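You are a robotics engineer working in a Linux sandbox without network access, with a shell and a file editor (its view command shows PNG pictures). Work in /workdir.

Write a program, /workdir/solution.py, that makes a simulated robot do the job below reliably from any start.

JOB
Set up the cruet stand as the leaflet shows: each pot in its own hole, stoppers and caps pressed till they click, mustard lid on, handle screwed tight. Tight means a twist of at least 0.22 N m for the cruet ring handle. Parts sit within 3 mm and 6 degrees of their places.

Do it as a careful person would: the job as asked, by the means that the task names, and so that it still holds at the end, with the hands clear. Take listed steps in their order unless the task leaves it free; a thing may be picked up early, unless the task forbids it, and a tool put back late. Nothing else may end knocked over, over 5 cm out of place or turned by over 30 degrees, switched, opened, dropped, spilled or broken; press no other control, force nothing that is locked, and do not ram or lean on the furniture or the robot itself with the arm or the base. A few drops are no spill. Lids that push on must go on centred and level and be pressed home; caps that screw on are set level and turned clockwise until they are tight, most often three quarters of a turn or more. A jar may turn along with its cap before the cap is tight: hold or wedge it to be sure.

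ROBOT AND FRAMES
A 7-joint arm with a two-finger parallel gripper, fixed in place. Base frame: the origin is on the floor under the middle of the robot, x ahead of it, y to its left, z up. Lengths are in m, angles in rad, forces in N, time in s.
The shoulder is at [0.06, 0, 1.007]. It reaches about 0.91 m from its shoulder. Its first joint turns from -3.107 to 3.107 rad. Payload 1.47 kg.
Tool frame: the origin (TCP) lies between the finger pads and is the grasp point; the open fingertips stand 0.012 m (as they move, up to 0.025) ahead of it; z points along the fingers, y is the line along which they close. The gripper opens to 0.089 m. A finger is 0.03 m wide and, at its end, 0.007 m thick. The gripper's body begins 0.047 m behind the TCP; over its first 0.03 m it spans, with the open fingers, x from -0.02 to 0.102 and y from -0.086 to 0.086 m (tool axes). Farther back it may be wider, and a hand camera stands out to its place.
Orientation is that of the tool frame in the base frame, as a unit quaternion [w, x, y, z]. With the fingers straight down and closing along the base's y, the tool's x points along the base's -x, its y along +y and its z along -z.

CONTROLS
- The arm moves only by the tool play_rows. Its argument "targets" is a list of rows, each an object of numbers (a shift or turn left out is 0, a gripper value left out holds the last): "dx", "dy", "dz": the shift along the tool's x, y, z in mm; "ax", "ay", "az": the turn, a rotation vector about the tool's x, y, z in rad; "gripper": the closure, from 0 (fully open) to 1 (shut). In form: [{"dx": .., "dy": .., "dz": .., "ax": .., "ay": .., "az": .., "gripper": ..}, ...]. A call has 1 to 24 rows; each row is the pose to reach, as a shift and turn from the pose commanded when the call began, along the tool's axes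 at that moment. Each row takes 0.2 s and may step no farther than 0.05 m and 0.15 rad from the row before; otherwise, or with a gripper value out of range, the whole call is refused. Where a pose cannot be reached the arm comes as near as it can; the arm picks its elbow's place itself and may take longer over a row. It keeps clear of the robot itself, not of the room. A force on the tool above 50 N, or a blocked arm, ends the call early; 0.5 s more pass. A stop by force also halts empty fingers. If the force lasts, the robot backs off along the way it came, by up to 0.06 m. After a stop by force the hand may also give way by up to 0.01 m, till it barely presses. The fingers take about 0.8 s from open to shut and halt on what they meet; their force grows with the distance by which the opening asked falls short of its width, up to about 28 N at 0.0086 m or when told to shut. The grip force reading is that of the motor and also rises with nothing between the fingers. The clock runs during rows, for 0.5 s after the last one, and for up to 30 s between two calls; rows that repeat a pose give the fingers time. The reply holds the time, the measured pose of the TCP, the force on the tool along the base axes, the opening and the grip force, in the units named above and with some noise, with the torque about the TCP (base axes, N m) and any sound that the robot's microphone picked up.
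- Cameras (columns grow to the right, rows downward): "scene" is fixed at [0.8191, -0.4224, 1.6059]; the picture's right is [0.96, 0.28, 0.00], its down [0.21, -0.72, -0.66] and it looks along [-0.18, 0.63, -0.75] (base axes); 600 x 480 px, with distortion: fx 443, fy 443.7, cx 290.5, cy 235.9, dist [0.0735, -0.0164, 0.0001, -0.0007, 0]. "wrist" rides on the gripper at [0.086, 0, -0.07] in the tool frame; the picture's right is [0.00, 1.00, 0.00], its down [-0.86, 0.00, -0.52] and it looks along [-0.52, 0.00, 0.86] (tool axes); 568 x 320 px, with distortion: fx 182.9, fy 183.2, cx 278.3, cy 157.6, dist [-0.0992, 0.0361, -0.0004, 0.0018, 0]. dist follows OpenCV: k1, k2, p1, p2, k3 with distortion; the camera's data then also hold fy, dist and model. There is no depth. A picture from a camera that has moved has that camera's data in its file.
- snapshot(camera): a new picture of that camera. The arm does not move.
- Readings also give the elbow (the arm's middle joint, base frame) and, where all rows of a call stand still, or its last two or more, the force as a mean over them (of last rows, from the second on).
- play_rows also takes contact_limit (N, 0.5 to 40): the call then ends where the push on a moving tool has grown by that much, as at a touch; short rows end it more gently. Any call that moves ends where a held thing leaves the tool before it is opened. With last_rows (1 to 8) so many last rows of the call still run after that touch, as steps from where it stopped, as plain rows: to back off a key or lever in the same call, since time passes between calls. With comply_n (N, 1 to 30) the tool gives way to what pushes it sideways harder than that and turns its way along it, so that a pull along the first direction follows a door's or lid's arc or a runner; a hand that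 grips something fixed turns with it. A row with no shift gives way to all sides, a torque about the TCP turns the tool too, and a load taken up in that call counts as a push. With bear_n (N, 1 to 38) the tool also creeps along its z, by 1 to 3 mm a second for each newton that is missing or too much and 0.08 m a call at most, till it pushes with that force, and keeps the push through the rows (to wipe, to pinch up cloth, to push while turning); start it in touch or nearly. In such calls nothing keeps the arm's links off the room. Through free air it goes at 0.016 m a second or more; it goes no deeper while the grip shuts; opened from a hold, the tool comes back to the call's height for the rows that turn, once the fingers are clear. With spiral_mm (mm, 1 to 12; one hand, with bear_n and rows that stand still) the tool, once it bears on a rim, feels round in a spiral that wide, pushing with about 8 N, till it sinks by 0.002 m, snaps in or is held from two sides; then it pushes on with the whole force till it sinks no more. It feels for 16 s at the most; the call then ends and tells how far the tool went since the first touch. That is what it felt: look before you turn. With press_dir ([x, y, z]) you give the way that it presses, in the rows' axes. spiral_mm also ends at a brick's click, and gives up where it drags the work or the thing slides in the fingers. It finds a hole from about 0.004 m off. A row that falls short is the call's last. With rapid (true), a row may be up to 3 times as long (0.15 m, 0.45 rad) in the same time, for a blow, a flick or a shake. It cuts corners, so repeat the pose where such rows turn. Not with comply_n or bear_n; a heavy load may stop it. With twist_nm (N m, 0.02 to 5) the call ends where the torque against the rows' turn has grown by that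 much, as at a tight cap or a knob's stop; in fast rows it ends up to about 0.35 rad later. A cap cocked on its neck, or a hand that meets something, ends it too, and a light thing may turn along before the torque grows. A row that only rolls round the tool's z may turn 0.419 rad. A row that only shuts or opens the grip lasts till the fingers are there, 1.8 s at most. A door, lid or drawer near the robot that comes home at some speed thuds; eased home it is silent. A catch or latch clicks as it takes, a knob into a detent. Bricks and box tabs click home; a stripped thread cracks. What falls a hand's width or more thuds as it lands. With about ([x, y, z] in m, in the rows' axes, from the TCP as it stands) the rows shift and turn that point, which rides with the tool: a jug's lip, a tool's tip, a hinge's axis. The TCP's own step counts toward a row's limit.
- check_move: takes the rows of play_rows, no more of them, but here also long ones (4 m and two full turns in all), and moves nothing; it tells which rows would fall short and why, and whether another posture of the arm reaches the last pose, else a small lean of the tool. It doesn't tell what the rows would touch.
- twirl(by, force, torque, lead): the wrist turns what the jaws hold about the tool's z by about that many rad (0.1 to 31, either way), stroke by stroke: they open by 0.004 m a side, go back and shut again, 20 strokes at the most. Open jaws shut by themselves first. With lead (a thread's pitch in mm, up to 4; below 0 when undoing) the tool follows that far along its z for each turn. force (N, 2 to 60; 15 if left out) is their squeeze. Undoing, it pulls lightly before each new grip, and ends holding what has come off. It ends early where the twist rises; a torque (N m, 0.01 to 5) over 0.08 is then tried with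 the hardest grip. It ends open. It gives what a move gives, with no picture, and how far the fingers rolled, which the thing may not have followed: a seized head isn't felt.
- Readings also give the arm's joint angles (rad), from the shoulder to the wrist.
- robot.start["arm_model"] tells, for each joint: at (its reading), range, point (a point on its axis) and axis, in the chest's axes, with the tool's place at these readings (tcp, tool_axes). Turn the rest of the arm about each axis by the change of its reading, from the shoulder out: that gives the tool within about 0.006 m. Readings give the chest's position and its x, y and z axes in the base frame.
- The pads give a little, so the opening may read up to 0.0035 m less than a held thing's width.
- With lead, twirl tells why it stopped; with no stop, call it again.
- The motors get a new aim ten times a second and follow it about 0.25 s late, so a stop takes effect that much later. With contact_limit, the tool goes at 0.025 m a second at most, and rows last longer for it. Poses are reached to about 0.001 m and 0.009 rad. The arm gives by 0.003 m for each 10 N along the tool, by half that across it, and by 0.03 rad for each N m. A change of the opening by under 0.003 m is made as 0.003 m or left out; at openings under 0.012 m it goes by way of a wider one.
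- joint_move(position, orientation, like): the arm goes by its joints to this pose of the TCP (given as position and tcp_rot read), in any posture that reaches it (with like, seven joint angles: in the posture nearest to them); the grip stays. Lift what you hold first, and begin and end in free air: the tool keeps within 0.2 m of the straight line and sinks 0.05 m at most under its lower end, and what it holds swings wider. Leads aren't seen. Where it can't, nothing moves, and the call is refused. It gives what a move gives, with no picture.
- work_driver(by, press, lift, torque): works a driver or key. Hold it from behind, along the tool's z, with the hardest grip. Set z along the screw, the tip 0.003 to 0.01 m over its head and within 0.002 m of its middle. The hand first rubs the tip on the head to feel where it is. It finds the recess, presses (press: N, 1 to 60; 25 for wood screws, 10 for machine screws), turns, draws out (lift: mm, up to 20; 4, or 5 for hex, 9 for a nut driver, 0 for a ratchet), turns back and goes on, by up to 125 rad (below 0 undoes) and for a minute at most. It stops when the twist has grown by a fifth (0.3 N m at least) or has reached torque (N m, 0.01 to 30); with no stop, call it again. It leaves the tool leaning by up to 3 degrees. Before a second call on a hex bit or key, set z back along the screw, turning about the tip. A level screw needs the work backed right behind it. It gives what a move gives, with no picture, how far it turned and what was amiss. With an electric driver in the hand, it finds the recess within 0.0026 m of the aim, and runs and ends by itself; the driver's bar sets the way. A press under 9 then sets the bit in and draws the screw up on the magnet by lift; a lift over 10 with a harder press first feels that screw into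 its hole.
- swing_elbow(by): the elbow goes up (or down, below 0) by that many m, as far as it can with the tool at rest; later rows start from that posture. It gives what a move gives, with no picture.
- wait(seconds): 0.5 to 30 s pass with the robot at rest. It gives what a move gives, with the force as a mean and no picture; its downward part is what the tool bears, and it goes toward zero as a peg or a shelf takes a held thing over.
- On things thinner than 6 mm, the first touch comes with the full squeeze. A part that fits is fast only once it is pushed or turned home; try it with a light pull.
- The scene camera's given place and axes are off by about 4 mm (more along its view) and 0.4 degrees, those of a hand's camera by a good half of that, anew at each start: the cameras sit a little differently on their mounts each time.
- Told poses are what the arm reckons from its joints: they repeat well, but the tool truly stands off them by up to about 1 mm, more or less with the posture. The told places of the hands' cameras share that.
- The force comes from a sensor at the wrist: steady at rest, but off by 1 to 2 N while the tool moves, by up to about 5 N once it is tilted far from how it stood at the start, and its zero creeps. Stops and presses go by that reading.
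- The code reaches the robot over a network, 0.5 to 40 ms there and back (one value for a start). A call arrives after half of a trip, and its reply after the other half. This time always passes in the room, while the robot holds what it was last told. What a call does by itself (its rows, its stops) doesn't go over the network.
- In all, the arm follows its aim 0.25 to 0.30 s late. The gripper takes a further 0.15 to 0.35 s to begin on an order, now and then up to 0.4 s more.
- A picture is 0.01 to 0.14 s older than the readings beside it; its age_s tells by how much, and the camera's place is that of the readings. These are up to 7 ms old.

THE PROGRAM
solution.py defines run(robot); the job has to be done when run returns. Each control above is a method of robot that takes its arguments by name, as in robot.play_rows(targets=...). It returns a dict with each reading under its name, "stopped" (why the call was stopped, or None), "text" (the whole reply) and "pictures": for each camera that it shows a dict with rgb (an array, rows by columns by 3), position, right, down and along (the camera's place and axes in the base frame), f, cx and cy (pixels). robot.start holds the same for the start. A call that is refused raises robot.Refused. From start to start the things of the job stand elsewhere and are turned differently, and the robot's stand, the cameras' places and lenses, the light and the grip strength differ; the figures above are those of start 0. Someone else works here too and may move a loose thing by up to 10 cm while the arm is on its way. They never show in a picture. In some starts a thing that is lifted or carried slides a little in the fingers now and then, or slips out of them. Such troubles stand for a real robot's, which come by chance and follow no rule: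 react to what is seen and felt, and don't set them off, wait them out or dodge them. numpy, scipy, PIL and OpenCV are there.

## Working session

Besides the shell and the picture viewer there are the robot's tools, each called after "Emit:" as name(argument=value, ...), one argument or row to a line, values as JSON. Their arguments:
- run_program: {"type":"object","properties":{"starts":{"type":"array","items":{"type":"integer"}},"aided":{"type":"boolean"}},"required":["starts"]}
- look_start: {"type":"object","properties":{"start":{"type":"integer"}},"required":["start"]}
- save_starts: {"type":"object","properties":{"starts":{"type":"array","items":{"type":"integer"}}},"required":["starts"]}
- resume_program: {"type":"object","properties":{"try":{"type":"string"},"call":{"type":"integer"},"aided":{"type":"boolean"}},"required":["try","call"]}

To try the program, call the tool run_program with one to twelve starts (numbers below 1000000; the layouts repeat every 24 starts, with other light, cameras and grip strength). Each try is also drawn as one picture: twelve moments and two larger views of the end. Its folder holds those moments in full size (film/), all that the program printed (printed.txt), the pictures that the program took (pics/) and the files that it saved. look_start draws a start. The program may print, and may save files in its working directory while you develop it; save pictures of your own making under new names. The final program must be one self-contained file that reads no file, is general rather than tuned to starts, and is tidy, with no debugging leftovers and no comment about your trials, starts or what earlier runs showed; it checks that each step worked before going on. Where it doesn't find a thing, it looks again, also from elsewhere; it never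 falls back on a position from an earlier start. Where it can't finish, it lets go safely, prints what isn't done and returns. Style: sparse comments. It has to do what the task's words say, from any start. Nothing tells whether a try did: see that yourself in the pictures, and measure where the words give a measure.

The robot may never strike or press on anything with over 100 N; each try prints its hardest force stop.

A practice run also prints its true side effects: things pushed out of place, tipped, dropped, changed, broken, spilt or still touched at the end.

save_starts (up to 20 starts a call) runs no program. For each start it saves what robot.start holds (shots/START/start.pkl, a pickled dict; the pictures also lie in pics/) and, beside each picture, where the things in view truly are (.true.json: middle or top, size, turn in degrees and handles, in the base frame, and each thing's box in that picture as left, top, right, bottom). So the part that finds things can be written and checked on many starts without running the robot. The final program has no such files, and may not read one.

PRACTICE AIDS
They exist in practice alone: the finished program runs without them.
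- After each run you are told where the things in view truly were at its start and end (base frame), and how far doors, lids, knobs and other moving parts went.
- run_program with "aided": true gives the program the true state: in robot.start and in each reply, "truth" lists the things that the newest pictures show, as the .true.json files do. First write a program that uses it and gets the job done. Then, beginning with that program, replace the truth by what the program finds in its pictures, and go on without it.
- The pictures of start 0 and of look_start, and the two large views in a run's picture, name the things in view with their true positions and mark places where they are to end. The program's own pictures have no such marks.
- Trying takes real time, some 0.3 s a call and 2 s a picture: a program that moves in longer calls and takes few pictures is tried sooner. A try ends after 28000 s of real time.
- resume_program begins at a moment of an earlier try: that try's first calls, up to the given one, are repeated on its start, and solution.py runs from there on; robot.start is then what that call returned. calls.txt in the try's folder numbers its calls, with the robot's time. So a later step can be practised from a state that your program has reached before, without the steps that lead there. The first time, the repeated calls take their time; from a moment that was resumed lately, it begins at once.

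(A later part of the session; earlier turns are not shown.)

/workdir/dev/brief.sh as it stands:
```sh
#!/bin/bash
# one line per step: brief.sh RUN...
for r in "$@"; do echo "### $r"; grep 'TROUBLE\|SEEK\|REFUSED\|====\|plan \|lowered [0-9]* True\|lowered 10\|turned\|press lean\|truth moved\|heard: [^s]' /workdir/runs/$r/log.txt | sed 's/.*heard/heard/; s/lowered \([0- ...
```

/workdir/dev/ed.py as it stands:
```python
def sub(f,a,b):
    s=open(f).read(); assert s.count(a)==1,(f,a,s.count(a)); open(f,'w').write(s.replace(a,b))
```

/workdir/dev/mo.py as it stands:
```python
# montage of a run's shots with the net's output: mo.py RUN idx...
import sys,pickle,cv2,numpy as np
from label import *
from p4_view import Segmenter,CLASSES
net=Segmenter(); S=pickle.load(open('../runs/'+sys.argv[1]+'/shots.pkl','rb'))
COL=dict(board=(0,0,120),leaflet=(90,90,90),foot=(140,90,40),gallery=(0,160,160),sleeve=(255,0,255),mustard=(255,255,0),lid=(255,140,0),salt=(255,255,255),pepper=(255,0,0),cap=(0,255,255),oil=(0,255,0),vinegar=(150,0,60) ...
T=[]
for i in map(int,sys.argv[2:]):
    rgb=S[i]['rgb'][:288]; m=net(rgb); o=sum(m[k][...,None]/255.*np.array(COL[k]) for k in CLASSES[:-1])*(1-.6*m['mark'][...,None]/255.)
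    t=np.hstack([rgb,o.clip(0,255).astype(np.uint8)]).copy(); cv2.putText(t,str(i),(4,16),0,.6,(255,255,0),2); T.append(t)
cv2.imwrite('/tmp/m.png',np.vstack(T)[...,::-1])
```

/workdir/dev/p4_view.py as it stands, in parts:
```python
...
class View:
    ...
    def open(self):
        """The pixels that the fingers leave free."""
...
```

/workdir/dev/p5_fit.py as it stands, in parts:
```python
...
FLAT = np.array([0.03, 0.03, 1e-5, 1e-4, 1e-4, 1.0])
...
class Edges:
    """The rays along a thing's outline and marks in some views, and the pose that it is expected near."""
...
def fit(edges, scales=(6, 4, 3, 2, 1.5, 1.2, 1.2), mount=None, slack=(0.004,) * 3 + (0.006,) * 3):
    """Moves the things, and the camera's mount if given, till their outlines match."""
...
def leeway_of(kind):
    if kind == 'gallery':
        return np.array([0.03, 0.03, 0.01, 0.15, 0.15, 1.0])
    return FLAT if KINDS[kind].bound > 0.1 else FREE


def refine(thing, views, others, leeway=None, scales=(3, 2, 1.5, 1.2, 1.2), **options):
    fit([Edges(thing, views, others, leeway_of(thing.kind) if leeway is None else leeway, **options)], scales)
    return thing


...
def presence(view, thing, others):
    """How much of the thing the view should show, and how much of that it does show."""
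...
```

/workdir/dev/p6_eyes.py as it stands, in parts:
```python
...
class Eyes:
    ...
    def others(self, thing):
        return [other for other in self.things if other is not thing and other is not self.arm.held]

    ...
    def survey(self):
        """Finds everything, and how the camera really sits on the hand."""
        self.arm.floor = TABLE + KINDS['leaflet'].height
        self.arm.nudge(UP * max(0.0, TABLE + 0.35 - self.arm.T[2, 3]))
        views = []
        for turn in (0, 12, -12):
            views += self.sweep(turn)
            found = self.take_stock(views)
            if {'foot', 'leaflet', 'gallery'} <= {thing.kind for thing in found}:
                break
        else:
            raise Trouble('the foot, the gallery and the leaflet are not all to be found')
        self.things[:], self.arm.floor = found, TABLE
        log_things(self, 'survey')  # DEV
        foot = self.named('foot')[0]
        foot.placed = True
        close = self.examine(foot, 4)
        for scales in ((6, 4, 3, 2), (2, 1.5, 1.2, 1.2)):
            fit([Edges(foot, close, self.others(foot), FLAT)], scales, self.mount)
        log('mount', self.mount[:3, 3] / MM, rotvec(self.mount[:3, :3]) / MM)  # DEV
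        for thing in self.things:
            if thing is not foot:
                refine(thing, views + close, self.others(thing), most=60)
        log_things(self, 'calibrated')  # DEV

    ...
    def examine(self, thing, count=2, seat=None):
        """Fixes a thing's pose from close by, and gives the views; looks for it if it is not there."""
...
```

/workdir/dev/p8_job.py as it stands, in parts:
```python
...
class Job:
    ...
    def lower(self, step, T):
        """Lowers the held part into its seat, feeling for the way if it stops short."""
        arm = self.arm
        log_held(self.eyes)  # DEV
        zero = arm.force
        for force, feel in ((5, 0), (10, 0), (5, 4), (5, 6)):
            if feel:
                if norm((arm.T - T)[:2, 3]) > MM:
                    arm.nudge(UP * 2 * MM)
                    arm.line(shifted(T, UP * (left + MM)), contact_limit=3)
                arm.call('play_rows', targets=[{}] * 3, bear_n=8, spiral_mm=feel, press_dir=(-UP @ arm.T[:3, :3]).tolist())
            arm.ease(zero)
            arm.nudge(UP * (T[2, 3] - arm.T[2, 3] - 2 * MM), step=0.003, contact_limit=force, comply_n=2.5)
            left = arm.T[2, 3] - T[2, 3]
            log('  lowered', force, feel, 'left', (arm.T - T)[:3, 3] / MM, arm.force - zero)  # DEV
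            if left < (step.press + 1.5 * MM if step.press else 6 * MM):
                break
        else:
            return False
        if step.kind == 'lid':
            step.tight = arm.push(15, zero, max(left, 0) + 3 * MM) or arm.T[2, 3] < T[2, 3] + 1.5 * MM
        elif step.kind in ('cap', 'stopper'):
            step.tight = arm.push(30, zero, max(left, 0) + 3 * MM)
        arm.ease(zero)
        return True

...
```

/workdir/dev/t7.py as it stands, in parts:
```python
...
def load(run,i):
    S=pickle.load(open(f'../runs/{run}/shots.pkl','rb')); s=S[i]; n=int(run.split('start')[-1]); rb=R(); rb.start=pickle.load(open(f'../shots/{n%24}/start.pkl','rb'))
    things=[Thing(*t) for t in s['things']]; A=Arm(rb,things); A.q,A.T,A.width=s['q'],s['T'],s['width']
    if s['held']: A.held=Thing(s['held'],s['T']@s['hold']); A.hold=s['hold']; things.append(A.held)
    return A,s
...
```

View /tmp/m.png

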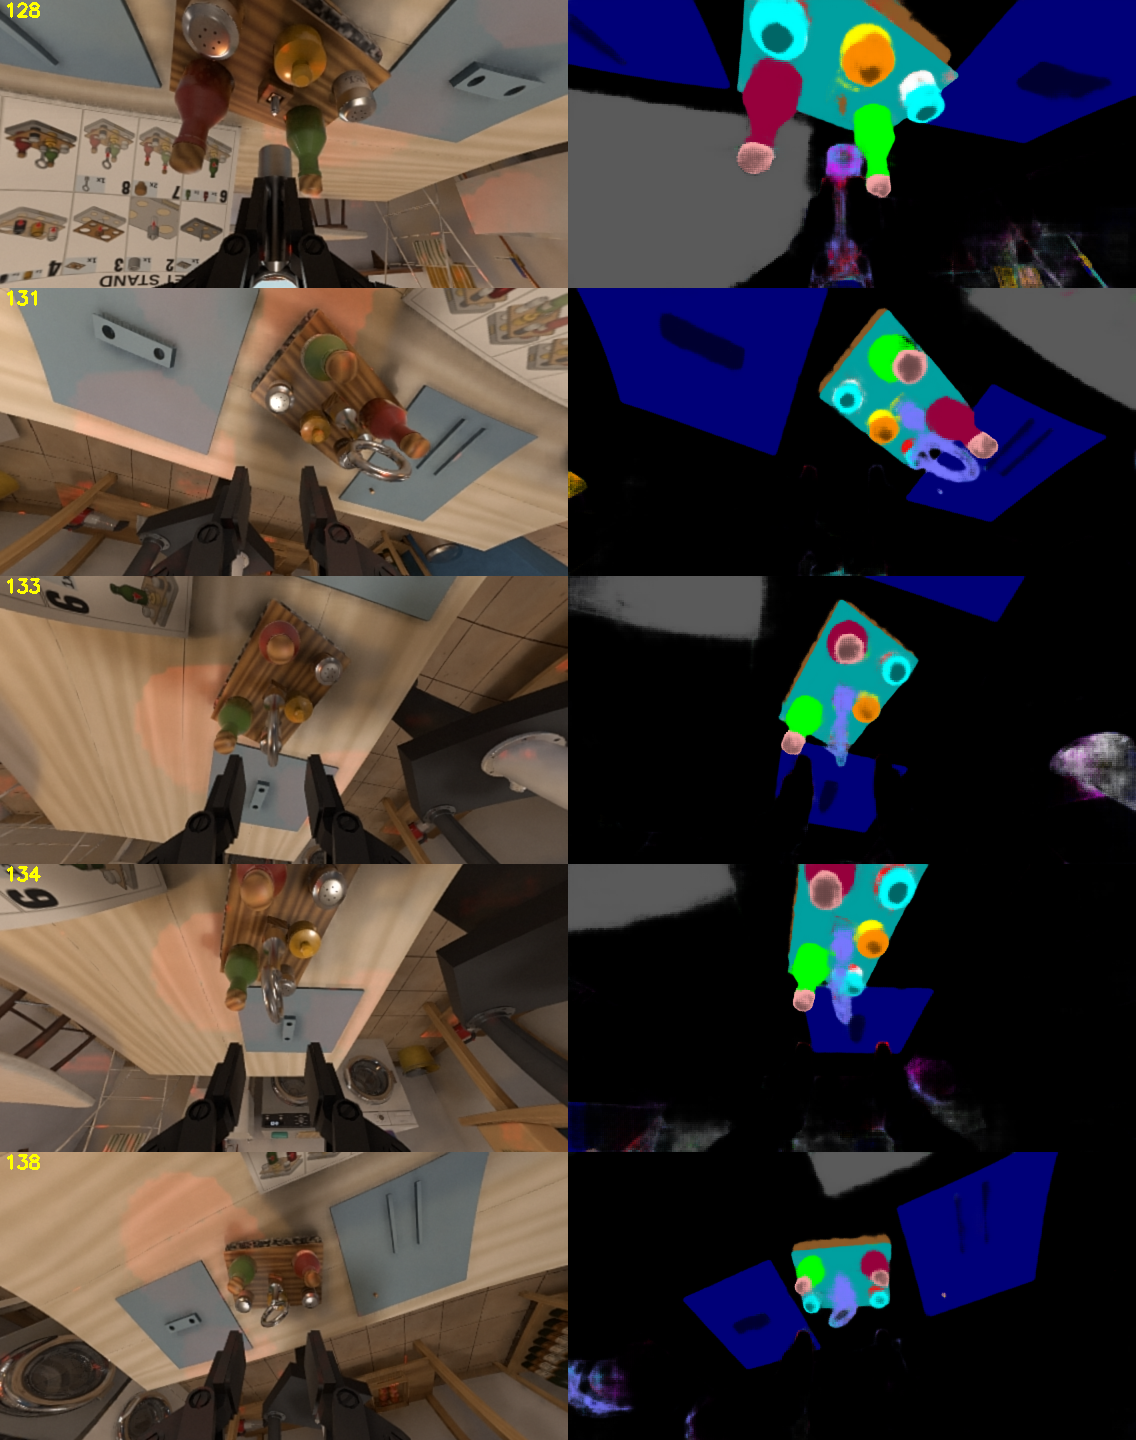

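```bash
cd /workdir/dev; python3 - <<'E'
from ed import sub
sub('p6_eyes.py','''        close = self.examine(foot, 4)
        for scales in ((6, 4, 3, 2), (2, 1.5, 1.2, 1.2)):
            fit([Edges(foot, close, self.others(foot), FLAT)], scales, self.mount)
''','''        views += self.examine(foot, 4)
        shown = {thing: [view for view in views if presence(view, thing, self.others(thing))[1] > 0.5]
                 for thing in self.things if thing.label in ('foot', 'gallery', 'board')}
        for scales in ((6, 4, 3, 2), (2, 1.5, 1.2, 1.2)):
            fit([Edges(thing, shown[thing], self.others(thing), leeway_of(thing.kind)) for thing in shown if shown[thing]],
                scales, self.mount)
''')
sub('p6_eyes.py','''            if thing is not foot:
                refine(thing, views + close, self.others(thing), most=60)''','''            if thing not in shown:
                refine(thing, views, self.others(thing), most=60)''')
E
export OPENBLAS_NUM_THREADS=1; python3 -c "import p8_job"
```

```text
(no output)
```

Emit:
run_program(
  starts=[271,274,276,278,264,280,281,286],
  aided=true,
)

```text
start 271: the program ran to its end; ended at 867 s after 628 calls; force stops 0; side effects: none; picture: runs/025_start271/film.png
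truly, at the start (base frame, m): cruet stand foot middle [0.552, 0.488, 0.789], turned 47.0 degrees; cruet spacer sleeve middle [0.689, -0.066, 0.754], turned -121.0 degrees; cruet gallery plate middle [0.717, 0.172, 0.771], turned -45.0 degrees; stoneware oil cruet middle [0.287, 0.607, 0.805], turned 147.0 degrees; stoneware vinegar cruet middle [0.376, 0.721, 0.797], turned 112.0 degrees; china salt pot middle [0.176, 0.437, 0.78], turned -73.0 degrees; china pepper pot middle [0.367, 0.472, 0.78], turned -95.0 degrees; stoneware mustard pot middle [0.804, 0.045, 0.771], turned -38.0 degrees; mustard pot lid middle [0.477, 0.166, 0.754], turned -11.0 degrees; cruet stopper middle [0.17, 0.509, 0.762], turned -104.0 degrees; cruet stopper middle [0.308, 0.385, 0.754], turned 37.0 degrees; shaker cap middle [0.087, 0.548, 0.757], turned 149.0 degrees; shaker cap middle [0.245, 0.453, 0.757], turned 121.0 degrees; cruet ring handle middle [0.41, 0.259, 0.749], turned 147.0 degrees; cruet pot board middle [0.26, 0.537, 0.751], turned -46.0 degrees
truly, at the end (base frame, m): cruet stand foot middle [0.535, 0.476, 0.789], turned 47.0 degrees; cruet gallery plate middle [0.536, 0.475, 0.805], turned 46.0 degrees; stoneware oil cruet middle [0.474, 0.455, 0.819], turned -47.0 degrees; stoneware vinegar cruet middle [0.555, 0.538, 0.819], turned 80.0 degrees; china salt pot middle [0.515, 0.403, 0.794], turned 90.0 degrees; china pepper pot middle [0.608, 0.498, 0.794], turned -96.0 degrees; stoneware mustard pot middle [0.563, 0.449, 0.789], turned -54.0 degrees; mustard pot lid middle [0.563, 0.449, 0.823], turned -52.0 degrees; cruet stopper middle [0.555, 0.538, 0.879], turned 46.0 degrees; cruet stopper middle [0.474, 0.455, 0.879], turned -37.0 degrees; shaker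 cap middle [0.515, 0.403, 0.827], turned 161.0 degrees; shaker cap middle [0.608, 0.498, 0.827], turned 88.0 degrees; cruet ring handle middle [0.535, 0.476, 0.883], turned 159.0 degrees; cruet pot board middle [0.26, 0.537, 0.751], turned -46.0 degrees
The cruet stand is set up.

start 274: the program ran to its end; ended at 685 s after 419 calls; force stops 0; side effects: none; picture: runs/025_start274/film.png
truly, at the start (base frame, m): cruet stand foot middle [0.628, 0.33, 0.789], turned -44.0 degrees; cruet spacer sleeve middle [0.885, 0.01, 0.762], turned -180.0 degrees; cruet gallery plate middle [0.823, 0.137, 0.771], turned -45.0 degrees; stoneware oil cruet middle [0.339, 0.6, 0.805], turned 100.0 degrees; stoneware vinegar cruet middle [0.571, 0.544, 0.797], turned 37.0 degrees; china salt pot middle [0.304, 0.482, 0.78], turned 29.0 degrees; china pepper pot middle [0.423, 0.441, 0.78], turned -158.0 degrees; stoneware mustard pot middle [0.757, 0.042, 0.775], turned -45.0 degrees; mustard pot lid middle [0.537, 0.187, 0.754], turned -120.0 degrees; cruet stopper middle [0.243, 0.53, 0.762], turned -101.0 degrees; cruet stopper middle [0.294, 0.403, 0.762], turned -50.0 degrees; shaker cap middle [0.202, 0.468, 0.757], turned 130.0 degrees; shaker cap middle [0.345, 0.33, 0.757], turned 111.0 degrees; cruet ring handle middle [0.607, 0.066, 0.753], turned 32.0 degrees; cruet pot board middle [0.37, 0.485, 0.751], turned -42.0 degrees
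truly, at the end (base frame, m): cruet stand foot middle [0.628, 0.33, 0.789], turned -44.0 degrees; cruet spacer sleeve middle [0.628, 0.331, 0.776], turned 131.0 degrees; cruet gallery plate middle [0.627, 0.33, 0.805], turned -44.0 degrees; stoneware oil cruet middle [0.339, 0.6, 0.805], turned 100.0 degrees; stoneware vinegar cruet middle [0.571, 0.544, 0.797], turned 37.0 degrees; china salt pot middle [0.304, 0.482, 0.78], turned 29.0 degrees; china pepper pot middle [0.423, 0.441, 0.78], turned -158.0 degrees; stoneware mustard pot middle [0.594, 0.15, 0.76], turned 24.0 degrees; mustard pot lid middle [0.537, 0.187, 0.754], turned -120.0 degrees; cruet stopper middle [0.243, 0.53, 0.762], turned -101.0 degrees; cruet stopper middle [0.294, 0.403, 0.762], turned -50.0 degrees; shaker cap middle [0.202, 0.468, 0.757], turned 130.0 degrees; shaker cap middle [0.345, 0.33, 0.757], turned 111.0 degrees; cruet ring handle middle [0.607, 0.066, 0.753], turned 32.0 degrees
ABORT too many troubles

start 276: the program ran to its end; ended at 591 s after 398 calls; force stops 0; side effects: none; picture: runs/025_start276/film.png
truly, at the start (base frame, m): cruet stand foot middle [0.605, 0.348, 0.789], turned -44.0 degrees; cruet spacer sleeve middle [0.739, -0.073, 0.758], turned 68.0 degrees; cruet gallery plate middle [0.817, 0.13, 0.77], turned 135.0 degrees; stoneware oil cruet middle [0.57, 0.64, 0.763], turned -53.0 degrees; stoneware vinegar cruet middle [0.269, 0.761, 0.763], turned 38.0 degrees; china salt pot middle [0.297, 0.542, 0.78], turned -136.0 degrees; china pepper pot middle [0.22, 0.661, 0.756], turned 42.0 degrees; stoneware mustard pot middle [0.685, 0.085, 0.775], turned 170.0 degrees; mustard pot lid middle [0.509, 0.193, 0.754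], turned -14.0 degrees; cruet stopper middle [0.278, 0.423, 0.762], turned 30.0 degrees; cruet stopper middle [0.368, 0.371, 0.762], turned -129.0 degrees; shaker cap middle [0.213, 0.555, 0.757], turned -136.0 degrees; shaker cap middle [0.51, 0.492, 0.755], turned -148.0 degrees; cruet ring handle middle [0.674, 0.174, 0.757], turned 113.0 degrees; cruet pot board middle [0.35, 0.537, 0.751], turned -46.0 degrees
truly, at the end (base frame, m): cruet stand foot middle [0.605, 0.348, 0.789], turned -44.0 degrees; cruet gallery plate middle [0.604, 0.347, 0.805], turned -45.0 degrees; stoneware oil cruet middle [0.57, 0.64, 0.763], turned -53.0 degrees; china salt pot middle [0.532, 0.369, 0.794], turned 44.0 degrees; china pepper pot middle [0.626, 0.276, 0.794], turned 34.0 degrees; stoneware mustard pot middle [0.578, 0.32, 0.789], turned 155.0 degrees; mustard pot lid middle [0.577, 0.321, 0.823], turned -44.0 degrees; cruet stopper middle [0.278, 0.423, 0.762], turned 30.0 degrees; cruet stopper middle [0.368, 0.371, 0.762], turned -129.0 degrees; shaker cap middle [0.626, 0.276, 0.827], turned -91.0 degrees; shaker cap middle [0.532, 0.369, 0.827], turned 151.0 degrees; cruet ring handle middle [0.674, 0.174, 0.757], turned 113.0 degrees; cruet gallery board middle [0.745, 0.129, 0.75], turned -46.0 degrees; cruet stand leaflet middle [0.94, 0.348, 0.873], turned -41.0 degrees
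Stopped because the vinegar cannot be gripped where it is. Not done: the vinegar on the gallery, the oil on the gallery, the stopper on the vinegar, the stopper on the oil, the handle on the gallery.

start 278: the program ran to its end; ended at 327 s after 244 calls; force stops 0; side effects: none; picture: runs/025_start278/film.png
truly, at the start (base frame, m): cruet stand foot middle [0.591, 0.277, 0.789], turned -51.0 degrees; cruet spacer sleeve middle [0.756, -0.115, 0.762], turned 150.0 degrees; cruet gallery plate middle [0.787, 0.101, 0.771], turned -45.0 degrees; stoneware oil cruet middle [0.327, 0.624, 0.805], turned 170.0 degrees; stoneware vinegar cruet middle [0.374, 0.539, 0.805], turned -105.0 degrees; china salt pot middle [0.307, 0.464, 0.78], turned -63.0 degrees; china pepper pot middle [0.385, 0.371, 0.78], turned -45.0 degrees; stoneware mustard pot middle [0.879, -0.078, 0.76], turned 50.0 degrees; mustard pot lid middle [0.652, 0.001, 0.762], turned -45.0 degrees; cruet stopper middle [0.354, 0.405, 0.762], turned -110.0 degrees; cruet stopper middle [0.296, 0.54, 0.762], turned 138.0 degrees; shaker cap middle [0.199, 0.393, 0.754], turned -58.0 degrees; shaker cap middle [0.456, 0.397, 0.757], turned -59.0 degrees; cruet ring handle middle [0.562, 0.043, 0.754], turned -42.0 degrees; cruet gallery board middle [0.746, 0.06, 0.75], turned -45.0 degrees
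truly, at the end (base frame, m): cruet stand foot middle [0.591, 0.277, 0.789], turned -51.0 degrees; cruet gallery plate middle [0.59, 0.276, 0.805], turned -51.0 degrees; stoneware oil cruet middle [0.327, 0.624, 0.805], turned 170.0 degrees; stoneware vinegar cruet middle [0.374, 0.539, 0.805], turned -105.0 degrees; china salt pot middle [0.307, 0.464, 0.78], turned -63.0 degrees; china pepper pot middle [0.605, 0.203, 0.794], turned -51.0 degrees; stoneware mustard pot middle [0.561, 0.252, 0.789], turned 104.0 degrees; mustard pot lid middle [0.652, 0.001, 0.762], turned -45.0 degrees; cruet stopper middle [0.354, 0.405, 0.762], turned -110.0 degrees; cruet stopper middle [0.296, 0.54, 0.762], turned 138.0 degrees; shaker cap middle [0.199, 0.393, 0.754], turned -58.0 degrees; shaker cap middle [0.456, 0.397, 0.757], turned -59.0 degrees; cruet ring handle middle [0.562, 0.043, 0.754], turned -42.0 degrees; cruet pot board middle [0.343, 0.463, 0.751], turned -45.0 degrees
Stopped because the hand did not get there (out of reach). Not done: the salt on the gallery, the lid on the mustard, the cap on the pepper, the cap on the salt, the vinegar on the gallery, the oil on the gallery, the stopper on the vinegar, the stopper on the oil, the handle on the gallery.

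start 264: the program ran to its end; ended at 1014 s after 714 calls; force stops 0; side effects: none; picture: runs/025_start264/film.png
truly, at the start (base frame, m): cruet stand foot middle [0.589, 0.216, 0.789], turned -31.0 degrees; cruet spacer sleeve middle [0.885, -0.083, 0.758], turned -79.0 degrees; cruet gallery plate middle [0.787, 0.031, 0.771], turned -45.0 degrees; stoneware oil cruet middle [0.4, 0.622, 0.763], turned 131.0 degrees; stoneware vinegar cruet middle [0.522, 0.507, 0.763], turned -44.0 degrees; china salt pot middle [0.177, 0.482, 0.756], turned -135.0 degrees; china pepper pot middle [0.447, 0.328, 0.78], turned -41.0 degrees; stoneware mustard pot middle [0.697, -0.11, 0.775], turned 112.0 degrees; mustard pot lid middle [0.507, 0.04, 0.754], turned 36.0 degrees; cruet stopper middle [0.419, 0.27, 0.754], turned 140.0 degrees; cruet stopper middle [0.495, 0.383, 0.762], turned 40.0 degrees; shaker cap middle [0.37, 0.227, 0.754], turned -52.0 degrees; shaker cap middle [0.181, 0.384, 0.757], turned -44.0 degrees; cruet ring handle middle [0.629, -0.051, 0.756], turned -28.0 degrees
truly, at the end (base frame, m): cruet stand foot middle [0.593, 0.221, 0.789], turned -34.0 degrees; cruet gallery plate middle [0.592, 0.219, 0.805], turned -35.0 degrees; stoneware oil cruet middle [0.564, 0.279, 0.819], turned 64.0 degrees; stoneware vinegar cruet middle [0.658, 0.212, 0.819], turned 74.0 degrees; china salt pot middle [0.518, 0.229, 0.794], turned 177.0 degrees; china pepper pot middle [0.627, 0.153, 0.794], turned -121.0 degrees; stoneware mustard pot middle [0.572, 0.189, 0.789], turned 93.0 degrees; mustard pot lid middle [0.572, 0.189, 0.823], turned 136.0 degrees; cruet stopper middle [0.658, 0.212, 0.879], turned -133.0 degrees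; cruet stopper middle [0.564, 0.279, 0.879], turned 97.0 degrees; shaker cap middle [0.518, 0.229, 0.827], turned 137.0 degrees; shaker cap middle [0.627, 0.153, 0.827], turned -137.0 degrees; cruet ring handle middle [0.593, 0.221, 0.883], turned 150.0 degrees; cruet pot board middle [0.326, 0.385, 0.751], turned -46.0 degrees
The cruet stand is set up.

start 280: the program ran to its end; ended at 1164 s after 832 calls; force stops 0; side effects: none; picture: runs/025_start280/film.png
truly, at the start (base frame, m): cruet stand foot middle [0.452, 0.345, 0.789], turned -43.0 degrees; cruet spacer sleeve middle [0.57, -0.051, 0.754], turned -78.0 degrees; cruet gallery plate middle [0.649, 0.181, 0.771], turned -44.0 degrees; stoneware oil cruet middle [0.413, 0.6, 0.797], turned -161.0 degrees; stoneware vinegar cruet middle [0.306, 0.614, 0.805], turned 43.0 degrees; china salt pot middle [0.055, 0.525, 0.78], turned -93.0 degrees; china pepper pot middle [0.327, 0.397, 0.767], turned -120.0 degrees; stoneware mustard pot middle [0.563, 0.119, 0.775], turned -58.0 degrees; mustard pot lid middle [0.339, 0.186, 0.754], turned 33.0 degrees; cruet stopper middle [0.343, 0.487, 0.762], turned 85.0 degrees; cruet stopper middle [0.061, 0.644, 0.754], turned 128.0 degrees; shaker cap middle [0.168, 0.362, 0.755], turned -44.0 degrees; shaker cap middle [0.173, 0.488, 0.757], turned 87.0 degrees; cruet ring handle middle [0.475, 0.087, 0.754], turned -164.0 degrees; cruet gallery board middle [0.609, 0.139, 0.75], turned -44.0 degrees
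truly, at the end (base frame, m): cruet stand foot middle [0.452, 0.344, 0.789], turned -43.0 degrees; cruet gallery plate middle [0.451, 0.343, 0.805], turned -43.0 degrees; stoneware oil cruet middle [0.43, 0.406, 0.819], turned -114.0 degrees; stoneware vinegar cruet middle [0.515, 0.328, 0.819], turned 148.0 degrees; china salt pot middle [0.38, 0.364, 0.794], turned -17.0 degrees; china pepper pot middle [0.476, 0.274, 0.794], turned -20.0 degrees; stoneware mustard pot middle [0.425, 0.317, 0.789], turned 18.0 degrees; mustard pot lid middle [0.424, 0.316, 0.823], turned -115.0 degrees; cruet stopper middle [0.43, 0.406, 0.879], turned -95.0 degrees; cruet stopper middle [0.515, 0.328, 0.879], turned -121.0 degrees; shaker cap middle [0.38, 0.364, 0.827], turned 105.0 degrees; shaker cap middle [0.476, 0.274, 0.827], turned -124.0 degrees; cruet ring handle middle [0.452, 0.344, 0.883], turned 161.0 degrees; cruet pot board middle [0.202, 0.534, 0.751], turned -45.0 degrees
The cruet stand is set up.

start 281: the program ran to its end; ended at 362 s after 259 calls; force stops 0; side effects: none; picture: runs/025_start281/film.png
truly, at the start (base frame, m): cruet stand foot middle [0.484, 0.46, 0.789], turned -132.0 degrees; cruet spacer sleeve middle [0.651, 0.047, 0.762], turned 152.0 degrees; cruet gallery plate middle [0.711, 0.246, 0.771], turned -45.0 degrees; stoneware oil cruet middle [0.224, 0.711, 0.805], turned 163.0 degrees; stoneware vinegar cruet middle [0.392, 0.653, 0.805], turned 140.0 degrees; china salt pot middle [0.469, 0.575, 0.77], turned -139.0 degrees; china pepper pot middle [0.235, 0.43, 0.78], turned 86.0 degrees; stoneware mustard pot middle [0.644, 0.116, 0.775], turned -140.0 degrees; mustard pot lid middle [0.494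, 0.169, 0.759], turned -131.0 degrees; cruet stopper middle [0.176, 0.613, 0.762], turned -63.0 degrees; cruet stopper middle [0.108, 0.612, 0.762], turned -62.0 degrees; shaker cap middle [0.15, 0.515, 0.757], turned -146.0 degrees; shaker cap middle [0.313, 0.522, 0.757], turned -174.0 degrees; cruet ring handle middle [0.544, 0.126, 0.754], turned 84.0 degrees
truly, at the end (base frame, m): cruet stand foot middle [0.484, 0.46, 0.789], turned -132.0 degrees; cruet gallery plate middle [0.483, 0.461, 0.805], turned -131.0 degrees; stoneware oil cruet middle [0.224, 0.711, 0.805], turned 163.0 degrees; stoneware vinegar cruet middle [0.392, 0.653, 0.805], turned 140.0 degrees; china salt pot middle [0.467, 0.578, 0.769], turned -138.0 degrees; china pepper pot middle [0.414, 0.433, 0.794], turned -30.0 degrees; stoneware mustard pot middle [0.456, 0.485, 0.789], turned -77.0 degrees; mustard pot lid middle [0.494, 0.169, 0.759], turned -131.0 degrees; cruet stopper middle [0.176, 0.613, 0.762], turned -63.0 degrees; cruet stopper middle [0.108, 0.612, 0.762], turned -62.0 degrees; shaker cap middle [0.15, 0.515, 0.757], turned -146.0 degrees; shaker cap middle [0.313, 0.522, 0.757], turned -174.0 degrees; cruet ring handle middle [0.544, 0.126, 0.754], turned 83.0 degrees; cruet gallery board middle [0.67, 0.204, 0.75], turned -45.0 degrees; cruet stand leaflet middle [0.876, 0.418, 0.873], turned -40.0 degrees
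Stopped because the hand did not get there (out of reach). Not done: the salt on the gallery, the lid on the mustard, the cap on the pepper, the cap on the salt, the vinegar on the gallery, the oil on the gallery, the stopper on the vinegar, the stopper on the oil, the handle on the gallery.

start 286: the program ran to its end; ended at 1085 s after 757 calls; force stops 0; side effects: none; picture: runs/025_start286/film.png
truly, at the start (base frame, m): cruet stand foot middle [0.448, 0.371, 0.789], turned -43.0 degrees; cruet spacer sleeve middle [0.535, -0.018, 0.754], turned -145.0 degrees; cruet gallery plate middle [0.723, 0.108, 0.766], turned 146.0 degrees; stoneware oil cruet middle [0.143, 0.703, 0.797], turned -134.0 degrees; stoneware vinegar cruet middle [0.401, 0.585, 0.797], turned -171.0 degrees; china salt pot middle [0.144, 0.544, 0.78], turned 148.0 degrees; china pepper pot middle [0.227, 0.398, 0.78], turned -158.0 degrees; stoneware mustard pot middle [0.672, -0.072, 0.76], turned 45.0 degrees; mustard pot lid middle [0.33, 0.217, 0.754], turned 110.0 degrees; cruet stopper middle [0.29, 0.458, 0.762], turned -147.0 degrees; cruet stopper middle [0.004, 0.587, 0.754], turned -48.0 degrees; shaker cap middle [0.353, 0.487, 0.756], turned 157.0 degrees; shaker cap middle [0.083, 0.486, 0.757], turned 96.0 degrees; cruet ring handle middle [0.414, 0.097, 0.749], turned 17.0 degrees; cruet pot board middle [0.202, 0.534, 0.751], turned -45.0 degrees
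truly, at the end (base frame, m): cruet stand foot middle [0.448, 0.371, 0.789], turned -43.0 degrees; cruet gallery plate middle [0.447, 0.37, 0.805], turned -42.0 degrees; stoneware oil cruet middle [0.425, 0.431, 0.819], turned -130.0 degrees; stoneware vinegar cruet middle [0.512, 0.355, 0.819], turned 148.0 degrees; china salt pot middle [0.375, 0.388, 0.794], turned -134.0 degrees; china pepper pot middle [0.474, 0.3, 0.794], turned 146.0 degrees; stoneware mustard pot middle [0.423, 0.342, 0.789], turned 65.0 degrees; mustard pot lid middle [0.424, 0.343, 0.823], turned -76.0 degrees; cruet stopper middle [0.425, 0.431, 0.879], turned 51.0 degrees; cruet stopper middle [0.512, 0.355, 0.879], turned 127.0 degrees; shaker cap middle [0.375, 0.388, 0.827], turned -86.0 degrees; shaker cap middle [0.474, 0.3, 0.827], turned 166.0 degrees; cruet ring handle middle [0.448, 0.371, 0.883], turned 122.0 degrees; cruet gallery board middle [0.605, 0.131, 0.75], turned -45.0 degrees
The cruet stand is set up.
```

```bash
cd /workdir/dev; W=700 ./brief.sh $(ls ../runs | grep ^025); cd ../runs; for s in 278 281; do echo "## $s"; grep -m1 -B9 -A6 "TROUBLE" 025_start$s/log.txt | cut -c1-250 | sed "s/'contact_limit'/cl/; s/play_rows/pr/"; done
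```

```text
### 025_start264
 sleeve: gallery: | L100 [-0.362 -0.079 28.508] mustard: pepper: salt: lid: | press cap: cap: | L100 [ 1.75 -0.833 3.198] | press vinegar: | p inf best 4.2 staged oil: | p 4.9 best 4.9  | L100 [ 1.014 1.092 31.367] stopper: stopper: handle: | p 6.1 best 6.1  | L100 [-0.686 -0.267 5.14 ] | turned 3.90

### 025_start271
 sleeve: gallery: | L100 [0.161 0.398 0.545] mustard: pepper: salt: lid: cap: cap: vinegar: oil: stopper: | p 5.2 best 5.2  | L100 [0.506 1.09 0.343] stopper: handle: | p 6.6 best 6.6  | turned 3.87

### 025_start274
 sleeve: gallery: mustard: |TROUBLE the mustard slipped out  |SEEK mustard |TROUBLE the mustard is nowhere to be seen  |SEEK mustard |TROUBLE the mustard is nowhere to be seen  |SEEK mustard |TROUBLE the mustard is nowhere to be seen  |SEEK mustard |TROUBLE the mustard is nowhere to be seen  |SEEK mustard |TROUBLE the mustard is nowhere to be seen  |SEEK mustard |TROUBLE the mustard is nowhere to be seen 

### 025_start276
 sleeve: gallery: mustard: pepper: | p 4.6 best 4.6  salt: |SEEK cap lid: cap: cap: vinegar: | p inf best 20.0 staged |TROUBLE the vinegar cannot be gripped where it is  | p inf best 20.0 staged |TROUBLE the vinegar cannot be gripped where it is  | p inf best 20.0 staged |TROUBLE the vinegar cannot be gripped where it is  | p inf best 20.0 staged |TROUBLE the vinegar cannot be gripped where it is  | p inf best 20.0 staged |TROUBLE the vinegar cannot be gripped where it is  | p inf best 20.0 staged |TROUBLE the vinegar cannot be gripped where it is  | p inf best 20.0 staged |TROUBLE the vinegar cannot be gripped where it is  | p inf best 20.0 staged |TROUBLE the vinegar cannot be gripped wher

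### 025_start278
 sleeve: gallery: mustard: | p inf best 6.7 staged | p 4.3 best 4.3  pepper: salt: | REFUSED joint_move it found no way there; nothing moved |TROUBLE the hand did not get there (out of reach)  | REFUSED joint_move it found no way there; nothing moved |TROUBLE the hand did not get there (out of reach)  | REFUSED joint_move it found no way there; nothing moved |TROUBLE the hand did not get there (out of reach)  | REFUSED joint_move it found no way there; nothing moved |TROUBLE the hand did not get there (out of reach)  | REFUSED joint_move it found no way there; nothing moved |TROUBLE the hand did not get there (out of reach)  | REFUSED joint_move it found no way there; nothing moved |TROUBLE 

### 025_start280
 sleeve: | L100 [-0.409 -0.286 0.146] gallery: | L100 [ 0.164 -0.523 25.901] mustard: pepper: | p 5.1 best 5.1  |TROUBLE the pepper is not where it was  | p 5.6 best 5.6  | L100 [ 0.762 -0.658 24.534] | p inf best 9.0 staged |TROUBLE the pepper is not where it was  | p inf best 9.0 staged | p 4.3 best 4.3  | L100 [-0.012 -0.296 31.925] salt: lid: cap: cap: vinegar: oil: stopper: | p inf best 15.5 staged | p inf best 15.2 staged | p 10.6 best 9.6 staged | REFUSED joint_move it found no way there; nothing moved | REFUSED joint_move it found no way there; nothing moved | press stopper: handle: | p 8.9 best 8.2 staged | p 6.1 best 6.1  | turned 4.01

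### 025_start281
 sleeve: gallery: mustard: pepper: salt: | REFUSED joint_move it found no way there; nothing moved |TROUBLE the hand did not get there (out of reach)  | REFUSED joint_move it found no way there; nothing moved |TROUBLE the hand did not get there (out of reach)  | REFUSED joint_move it found no way there; nothing moved |TROUBLE the hand did not get there (out of reach)  | REFUSED joint_move it found no way there; nothing moved |TROUBLE the hand did not get there (out of reach)  | REFUSED joint_move it found no way there; nothing moved |TROUBLE the hand did not get there (out of reach)  | REFUSED joint_move it found no way there; nothing moved |TROUBLE the hand did not get there (out of reach) 

### 025_start286
 sleeve: | L100 [-0.061 0.538 0.531] gallery: mustard: | p 4.6 best 4.6  | REFUSED joint_move it found no way there; nothing moved | REFUSED joint_move it found no way there; nothing moved | REFUSED joint_move it found no way there; nothing moved pepper: salt: |SEEK cap lid: | L100 [1.222 2.984 5.434] cap: cap: | L100 [1.132 1.741 1.148] vinegar: |TROUBLE the vinegar slipped out  oil: | L100 [ 0.65 3.124 31.567] | L100 [ 0.966 3.173 26.23 ] stopper: | p inf best 15.2 staged | REFUSED joint_move it found no way there; nothing moved | p 10.0 best 8.4 staged stopper: handle: | p 7.4 best 7.4  |TROUBLE the handle is not where it was  | p 8.0 best 8.0  | turned 4.00

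## 278
  off seat [-0.147 -0.055 -0.03 ] tilt 0
========= the salt on the gallery
    . 199 292.8 joint_move {} [0.282, 0.1978, 0.8849] [0.0, -0.3, -0.2] 0.0536
   REFUSED joint_move it found no way there; nothing moved
    . 200 294.0 pr {'n': 3, 'to': [-73.8, -29.1, 34.2, -0.054, -0.12, -0.119]} [0.204, 0.161, 0.8781] [-0.2, 0.2, 0.1] 0.0536
    . 201 295.1 pr {'n': 3, 'to': [-64.6, -19.3, 45.5, -0.069, -0.112, -0.109]} [0.1411, 0.1106, 0.8665] [0.1, 0.1, -0.5] 0.0536
    . 202 296.2 pr {'n': 3, 'to': [-54.5, -9.8, 53.0, -0.078, -0.119, -0.106]} [0.1115, 0.0718, 0.8572] [-0.2, -0.1, -0.3] 0.0536 out of reach, approached as far as the arm can: row 3 (row 3: the arm would meet the robot's body; short by 0.
    . 203 297.0 pr {'n': 1, 'to': [-17.2, -5.7, 20.0, -0.029, -0.04, -0.035]} [0.1116, 0.0721, 0.8573] [-0.1, -0.1, -0.3] 0.0536 out of reach, approached as far as the arm can: row 1 (row 1: the arm would meet the robot's body; short by 0.
    . 204 297.7 pr {'n': 1, 'to': [-17.4, -5.7, 20.2, -0.029, -0.04, -0.035]} [0.1116, 0.072, 0.8573] [-0.1, -0.1, -0.4] 0.0536 out of reach, approached as far as the arm can: row 1 (row 1: the arm would meet the robot's body; short by 0.
TROUBLE the hand did not get there (out of reach) 
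    . 205 300.3 pr {cl: 15, 'n': 2, 'to': [-30.6, -0.0, -39.6, -0.0, -0.0, 0.0]} [0.1111, 0.0722, 0.9078] [0.0, -0.2, -0.4] 0.0536
   REFUSED joint_move it found no way there; nothing moved
    . 206 301.4 pr {'n': 3, 'to': [12.6, 2.4, 60.9, 0.217, -0.04, 0.271]} [0.1073, 0.0634, 0.8892] [0.0, -0.1, -0.6] 0.0536 out of reach, approached as far as the arm can: row 2 (row 2: the arm would meet the robot's body; short by 0.
    . 207 302.1 pr {'n': 2, 'to': [9.7, 4.2, 39.9, 0.141, -0.026, 0.175]} [0.1072, 0.0635, 0.8893] [0.0, -0.1, -0.3] 0.0536 out of reach, approached as far as the arm can: row 1 (row 1: the arm would meet the robot's body; short by 0.
    . 208 302.9 pr {'n': 2, 'to': [9.7, 4.3, 40.0, 0.142, -0.025, 0.178]} [0.1073, 0.0635, 0.8893] [0.2, -0.3, -0.6] 0.0536 out of reach, approached as far as the arm can: row 1 (row 1: the arm would meet the robot's body; short by 0.
TROUBLE the hand did not get there (out of reach) 
## 281
  stand gallery 0.94 0.94 shift 0.5 ERR [ 0.6 -0.   0.1] tilt 0/0 yaw -0.2
  off seat [ 0.172 -0.99  -0.363] tilt 0
========= the salt on the gallery
    . 214 325.6 joint_move {} [0.1468, 0.2747, 0.9015] [0.2, 0.4, -0.1] 0.0536
   REFUSED joint_move it found no way there; nothing moved
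    . 215 327.2 pr {'n': 5, 'to': [-113.0, -23.7, 43.4, -0.079, -0.172, -0.178]} [0.0783, 0.1711, 0.8982] [0.2, 0.3, -0.1] 0.0536
    . 216 329.4 pr {'n': 4, 'to': [-89.3, -8.6, 66.9, -0.094, -0.171, -0.176]} [0.0534, 0.0803, 0.8873] [0.4, 0.1, 0.0] 0.0536 out of reach, approached as far as the arm can: row 4 (row 4: the arm would meet the robot's body; short by 0.
    . 217 330.1 pr {'n': 1, 'to': [-11.3, -4.5, 12.2, -0.014, -0.028, -0.026]} [0.0534, 0.0804, 0.8873] [0.1, 0.1, -0.4] 0.0536 out of reach, approached as far as the arm can: row 1 (row 1: the arm would meet the robot's body; short by 0.
    . 218 330.9 pr {'n': 1, 'to': [-11.3, -4.5, 12.2, -0.014, -0.028, -0.026]} [0.0534, 0.0804, 0.8873] [0.5, 0.3, -0.1] 0.0536 out of reach, approached as far as the arm can: row 1 (row 1: the arm would meet the robot's body; short by 0.
TROUBLE the hand did not get there (out of reach) 
    . 219 334.3 pr {cl: 15, 'n': 2, 'to': [-31.1, 0.3, -39.2, 0.0, -0.0, 0.0]} [0.0531, 0.0808, 0.9201] [0.3, 0.4, -0.2] 0.0536 out of reach, approached as far as the arm can: row 2 (row 2: the arm would meet the robot's body; sho
   REFUSED joint_move it found no way there; nothing moved
    . 220 335.2 pr {'n': 1, 'to': [-7.3, -2.0, -7.0, -0.017, 0.072, -0.031]} [0.0531, 0.0807, 0.92] [0.2, 0.1, -0.4] 0.0536 out of reach, approached as far as the arm can: row 1 (row 1: the arm would meet the robot's body; short by 0.
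    . 221 336.0 pr {'n': 1, 'to': [-7.3, -2.1, -7.1, -0.017, 0.072, -0.031]} [0.0531, 0.0807, 0.92] [0.4, 0.2, -0.1] 0.0536 out of reach, approached as far as the arm can: row 1 (row 1: the arm would meet the robot's body; short by 0.
    . 222 336.8 pr {'n': 1, 'to': [-7.3, -2.1, -7.1, -0.017, 0.072, -0.031]} [0.0531, 0.0807, 0.92] [0.6, 0.3, 0.0] 0.0536 out of reach, approached as far as the arm can: row 1 (row 1: the arm would meet the robot's body; short by 0.
TROUBLE the hand did not get there (out of reach) 
```

```bash
cd /workdir/dev; export OPENBLAS_NUM_THREADS=1; cat t7.py | head -30; python3 - <<'E'
import pickle,glob,numpy as np
np.set_printoptions(precision=2,suppress=True,linewidth=200)
Q=[]
for r in sorted(glob.glob('../runs/02[45]_*')):
    S=pickle.load(open(r+'/shots.pkl','rb')); Q+=[s['q'] for s in S]
    if r[-3:] in('278','281'): print(r,[s['q'] for s in S[-3:]])
Q=np.array(Q); print(np.percentile(Q,[0,.5,2,10,50,90,98,99.5,100],axis=0))
st=pickle.load(open('/workdir/shots/14/start.pkl','rb')); m=st['arm_model']; print({k:np.array(v) for k,v in m.items()})
E
```

```text
# offline: why placing fails
from p8_job import *
import sys
class R: pass
def load(run,i):
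    S=pickle.load(open(f'../runs/{run}/shots.pkl','rb')); s=S[i]; n=int(run.split('start')[-1]); rb=R(); rb.start=pickle.load(open(f'../shots/{n%24}/start.pkl','rb'))
    things=[Thing(*t) for t in s['things']]; A=Arm(rb,things); A.q,A.T,A.width=s['q'],s['T'],s['width']
    if s['held']: A.held=Thing(s['held'],s['T']@s['hold']); A.hold=s['hold']; things.append(A.held)
    return A,s
if __name__=='__main__':
  for run,i in [('022_start62',15),('022_start62',43),('022_start55',52),('022_start55',56),('022_start66',15),('022_start66',100),('022_start61',16),('022_start61',20),('022_start61',42)]:
    A,s=load(run,i); P=Planner(A); st=next(x for x in leaflet_steps() if x.kind==A.held.kind); host=next(t for t in A.things if t.kind==st.host)
    seats=host.T@frame(p=np.multiply(st.seat,MM))@TURNS
    print(run,i,A.held.kind,'width',A.width,'hold',A.hold[:3,3]*1e3,'way',P.placing(seats,st.entry+.04) is not None)
    T=seats@inv(A.hold); S=Stance(A,A.held,Grips(A.hold[None],np.zeros(1),A.width+MM),seats,st.entry+.04)
    print('  possible',S.unchecked.sum(),'tilt',angle_between(T[0,:3,2],-UP)/DEG)
    for w in (A.width+MM,A.width+.01,A.width+.021):
        b=moved(T,hand_balls(min(w,OPEN))); print('  ',np.round(np.minimum(clearance(b,S.fixed),clearance(b,S.loose))*1e3,1).max(), 'own',own_gap(A.held.kind,A.hold[None],hand_balls(min(w,OPEN))).min()*1e3)
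../runs/025_start278 [array([ 0.42,  0.3 , -0.05,  2.  , -0.23,  0.52, -2.58]), array([ 0.38,  0.31, -0.03,  1.91,  0.01,  0.93, -0.04]), array([ 0.71, -0.19, -0.01,  1.92, -0.24,  1.16, -2.37])]
../runs/025_start281 [array([0.82, 0.24, 0.06, 2.1 , 0.19, 0.47, 2.68]), array([ 0.85,  0.25,  0.04,  2.  , -0.01,  0.9 ,  0.12]), array([ 0.65,  0.45, -0.  ,  1.04,  0.  ,  1.65,  1.83])]
[[-0.56 -1.55 -1.61  0.61 -2.76 -1.37 -2.93]
 [-0.48 -0.27 -0.17  0.68 -1.35  0.23 -2.87]
 [-0.27 -0.17 -0.1   0.81 -0.49  0.46 -2.75]
 [-0.01 -0.11 -0.05  1.21 -0.26  0.73 -2.4 ]
 [ 0.6   0.23  0.01  1.67 -0.    1.14  0.02]
 [ 1.23  0.74  0.07  2.25  0.26  1.6   2.53]
 [ 1.52  1.03  0.14  2.57  0.76  1.61  2.79]
 [ 1.7   1.15  0.22  2.74  1.53  1.73  2.89]
 [ 1.88  1.25  0.44  2.97  2.4   1.97  3.  ]]
{'at': array([ 1.41, -0.13,  0.03,  1.99,  0.  ,  1.28, -1.71]), 'range': array([[-3.05,  3.05],
       [-2.02,  2.06],
       [-3.05,  3.05],
       [-0.05,  3.16],
       [-3.05,  3.05],
       [-1.66,  3.11],
       [-3.05,  3.05]]), 'point': array([[ 0.06,  0.  ,  0.  ],
       [ 0.06,  0.  ,  0.  ],
       [ 0.05, -0.04,  0.29],
       [ 0.06,  0.01,  0.3 ],
       [ 0.11,  0.36,  0.27],
       [ 0.11,  0.36,  0.27],
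       [ 0.12,  0.44,  0.18]]), 'axis': array([[ 0.  ,  0.  ,  1.  ],
       [-0.99,  0.16,  0.  ],
       [-0.02, -0.13,  0.99],
       [-0.99,  0.13, -0.  ],
       [ 0.13,  0.95, -0.29],
       [-0.99,  0.13,  0.  ],
       [-0.  , -0.  , -1.  ]]), 'slides': array([False, False, False, False, False, False, False]), 'tcp': array([0.12, 0.44, 0.03]), 'tool_axes': array([[-1., -0.,  0.],
       [-0.,  1., -0.],
       [-0., -0., -1.]])}
```

```bash
cd /workdir/runs; for s in 278 281; do grep "find salt\|calibrated salt" 025_start$s/log.txt | cut -c1-260; done; for r in 025_*; do echo -n "$r: "; grep calibrated $r/log.txt | awk '{gsub(/[][]/," "); e=sqrt($7^2+$8^2+$9^2); if(e>6&&$2!="leaflet") printf "%s %.0f; ",$2,e; n++} END{print n}'; done; grep "find mustard" 025_start274/log.txt | cut -c1-200 | head -8; grep -B3 -A12 "slipped" 025_start274/log.txt | cut -c1-200; cd ../dev; export OPENBLAS_NUM_THREADS=1; python3 mo.py 025_start278 0 1 2 5 6 7
```

```text
  find salt [(array([0.085, 0.03 , 0.766]), np.float64(0.44)), (array([ 0.094, -0.001,  0.772]), np.float64(0.39)), (array([0.097, 0.014, 0.772]), np.float64(0.41)), (array([0.039, 0.024, 0.755]), np.float64(0.43))]
   calibrated salt [0.088 0.033 0.757] ERR [-219.4 -431.1  -22.8] tilt 116/0
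  find salt [(array([0.075, 0.025, 0.765]), np.float64(0.44)), (array([0.044, 0.011, 0.765]), np.float64(0.44)), (array([0.093, 0.016, 0.767]), np.float64(0.43)), (array([0.075, 0.001, 0.759]), np.float64(0.4))]
   calibrated salt [0.048 0.012 0.767] ERR [-421.1 -563.5   -2.8] tilt 58/57
025_start264: 17
025_start271: sleeve 6; 17
025_start274: 17
025_start276: 16
025_start278: mustard 22; salt 484; stopper 6; 17
025_start280: stopper 7; 16
025_start281: salt 703; 16
025_start286: stopper 7; handle 7; 17
  find mustard [(array([0.757, 0.04 , 0.774]), np.float64(0.88)), (array([0.757, 0.04 , 0.774]), np.float64(0.88)), (array([0.756, 0.041, 0.777]), np.float64(0.62)), (array([0.779, 0.018, 0.772]), np.
  find mustard []
  find mustard []
  find mustard []
  find mustard []
  find mustard []
  find mustard []
  find mustard []
    . 117 picture #31
  insert lean 11 tilt 11 hold [-13.221   0.048  62.094] opening 61 away [-0.  0.  1.] j7 -0.4
    . 118 188.8 joint_move {} [0.6214, 0.2865, 0.9257] [-0.2, 2.9, 2.5] 0.0 stopped: the held thing left the tool; the commanded pose is now the measured one
TROUBLE the mustard slipped out 
    . 119 189.9 play_rows {'n': 1, 'to': [0.865]} [0.6237, 0.2821, 0.9243] [0.2, 0.5, 1.2] 0.0119
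    . 120 192.4 play_rows {'contact_limit': 15, 'n': 2, 'to': [9.7, 0.3, -49.1, 0.0, 0.0, -0.0]} [0.6239, 0.2825, 0.9747] [0.1, 0.6, 0.9] 0.0119
    . 121 194.4 joint_move {} [0.6268, 0.2721, 0.8535] [0.4, 0.5, 0.8] 0.0119
    . 122 picture #32
    . 123 197.2 joint_move {} [0.5982, 0.2233, 0.8734] [0.0, -0.3, 0.2] 0.0119
    . 124 198.0 joint_move {} [0.5981, 0.2231, 0.8427] [0.0, -0.2, 0.1] 0.0119
    . 125 picture #33
SEEK mustard
    . 126 199.9 joint_move {} [0.6607, 0.2468, 0.9536] [0.3, 0.1, 0.6] 0.0119
    . 127 picture #34
    . 128 203.8 joint_move {} [0.5997, 0.337, 0.9535] [0.2, 0.2, 0.8] 0.0119
    . 129 picture #35
```

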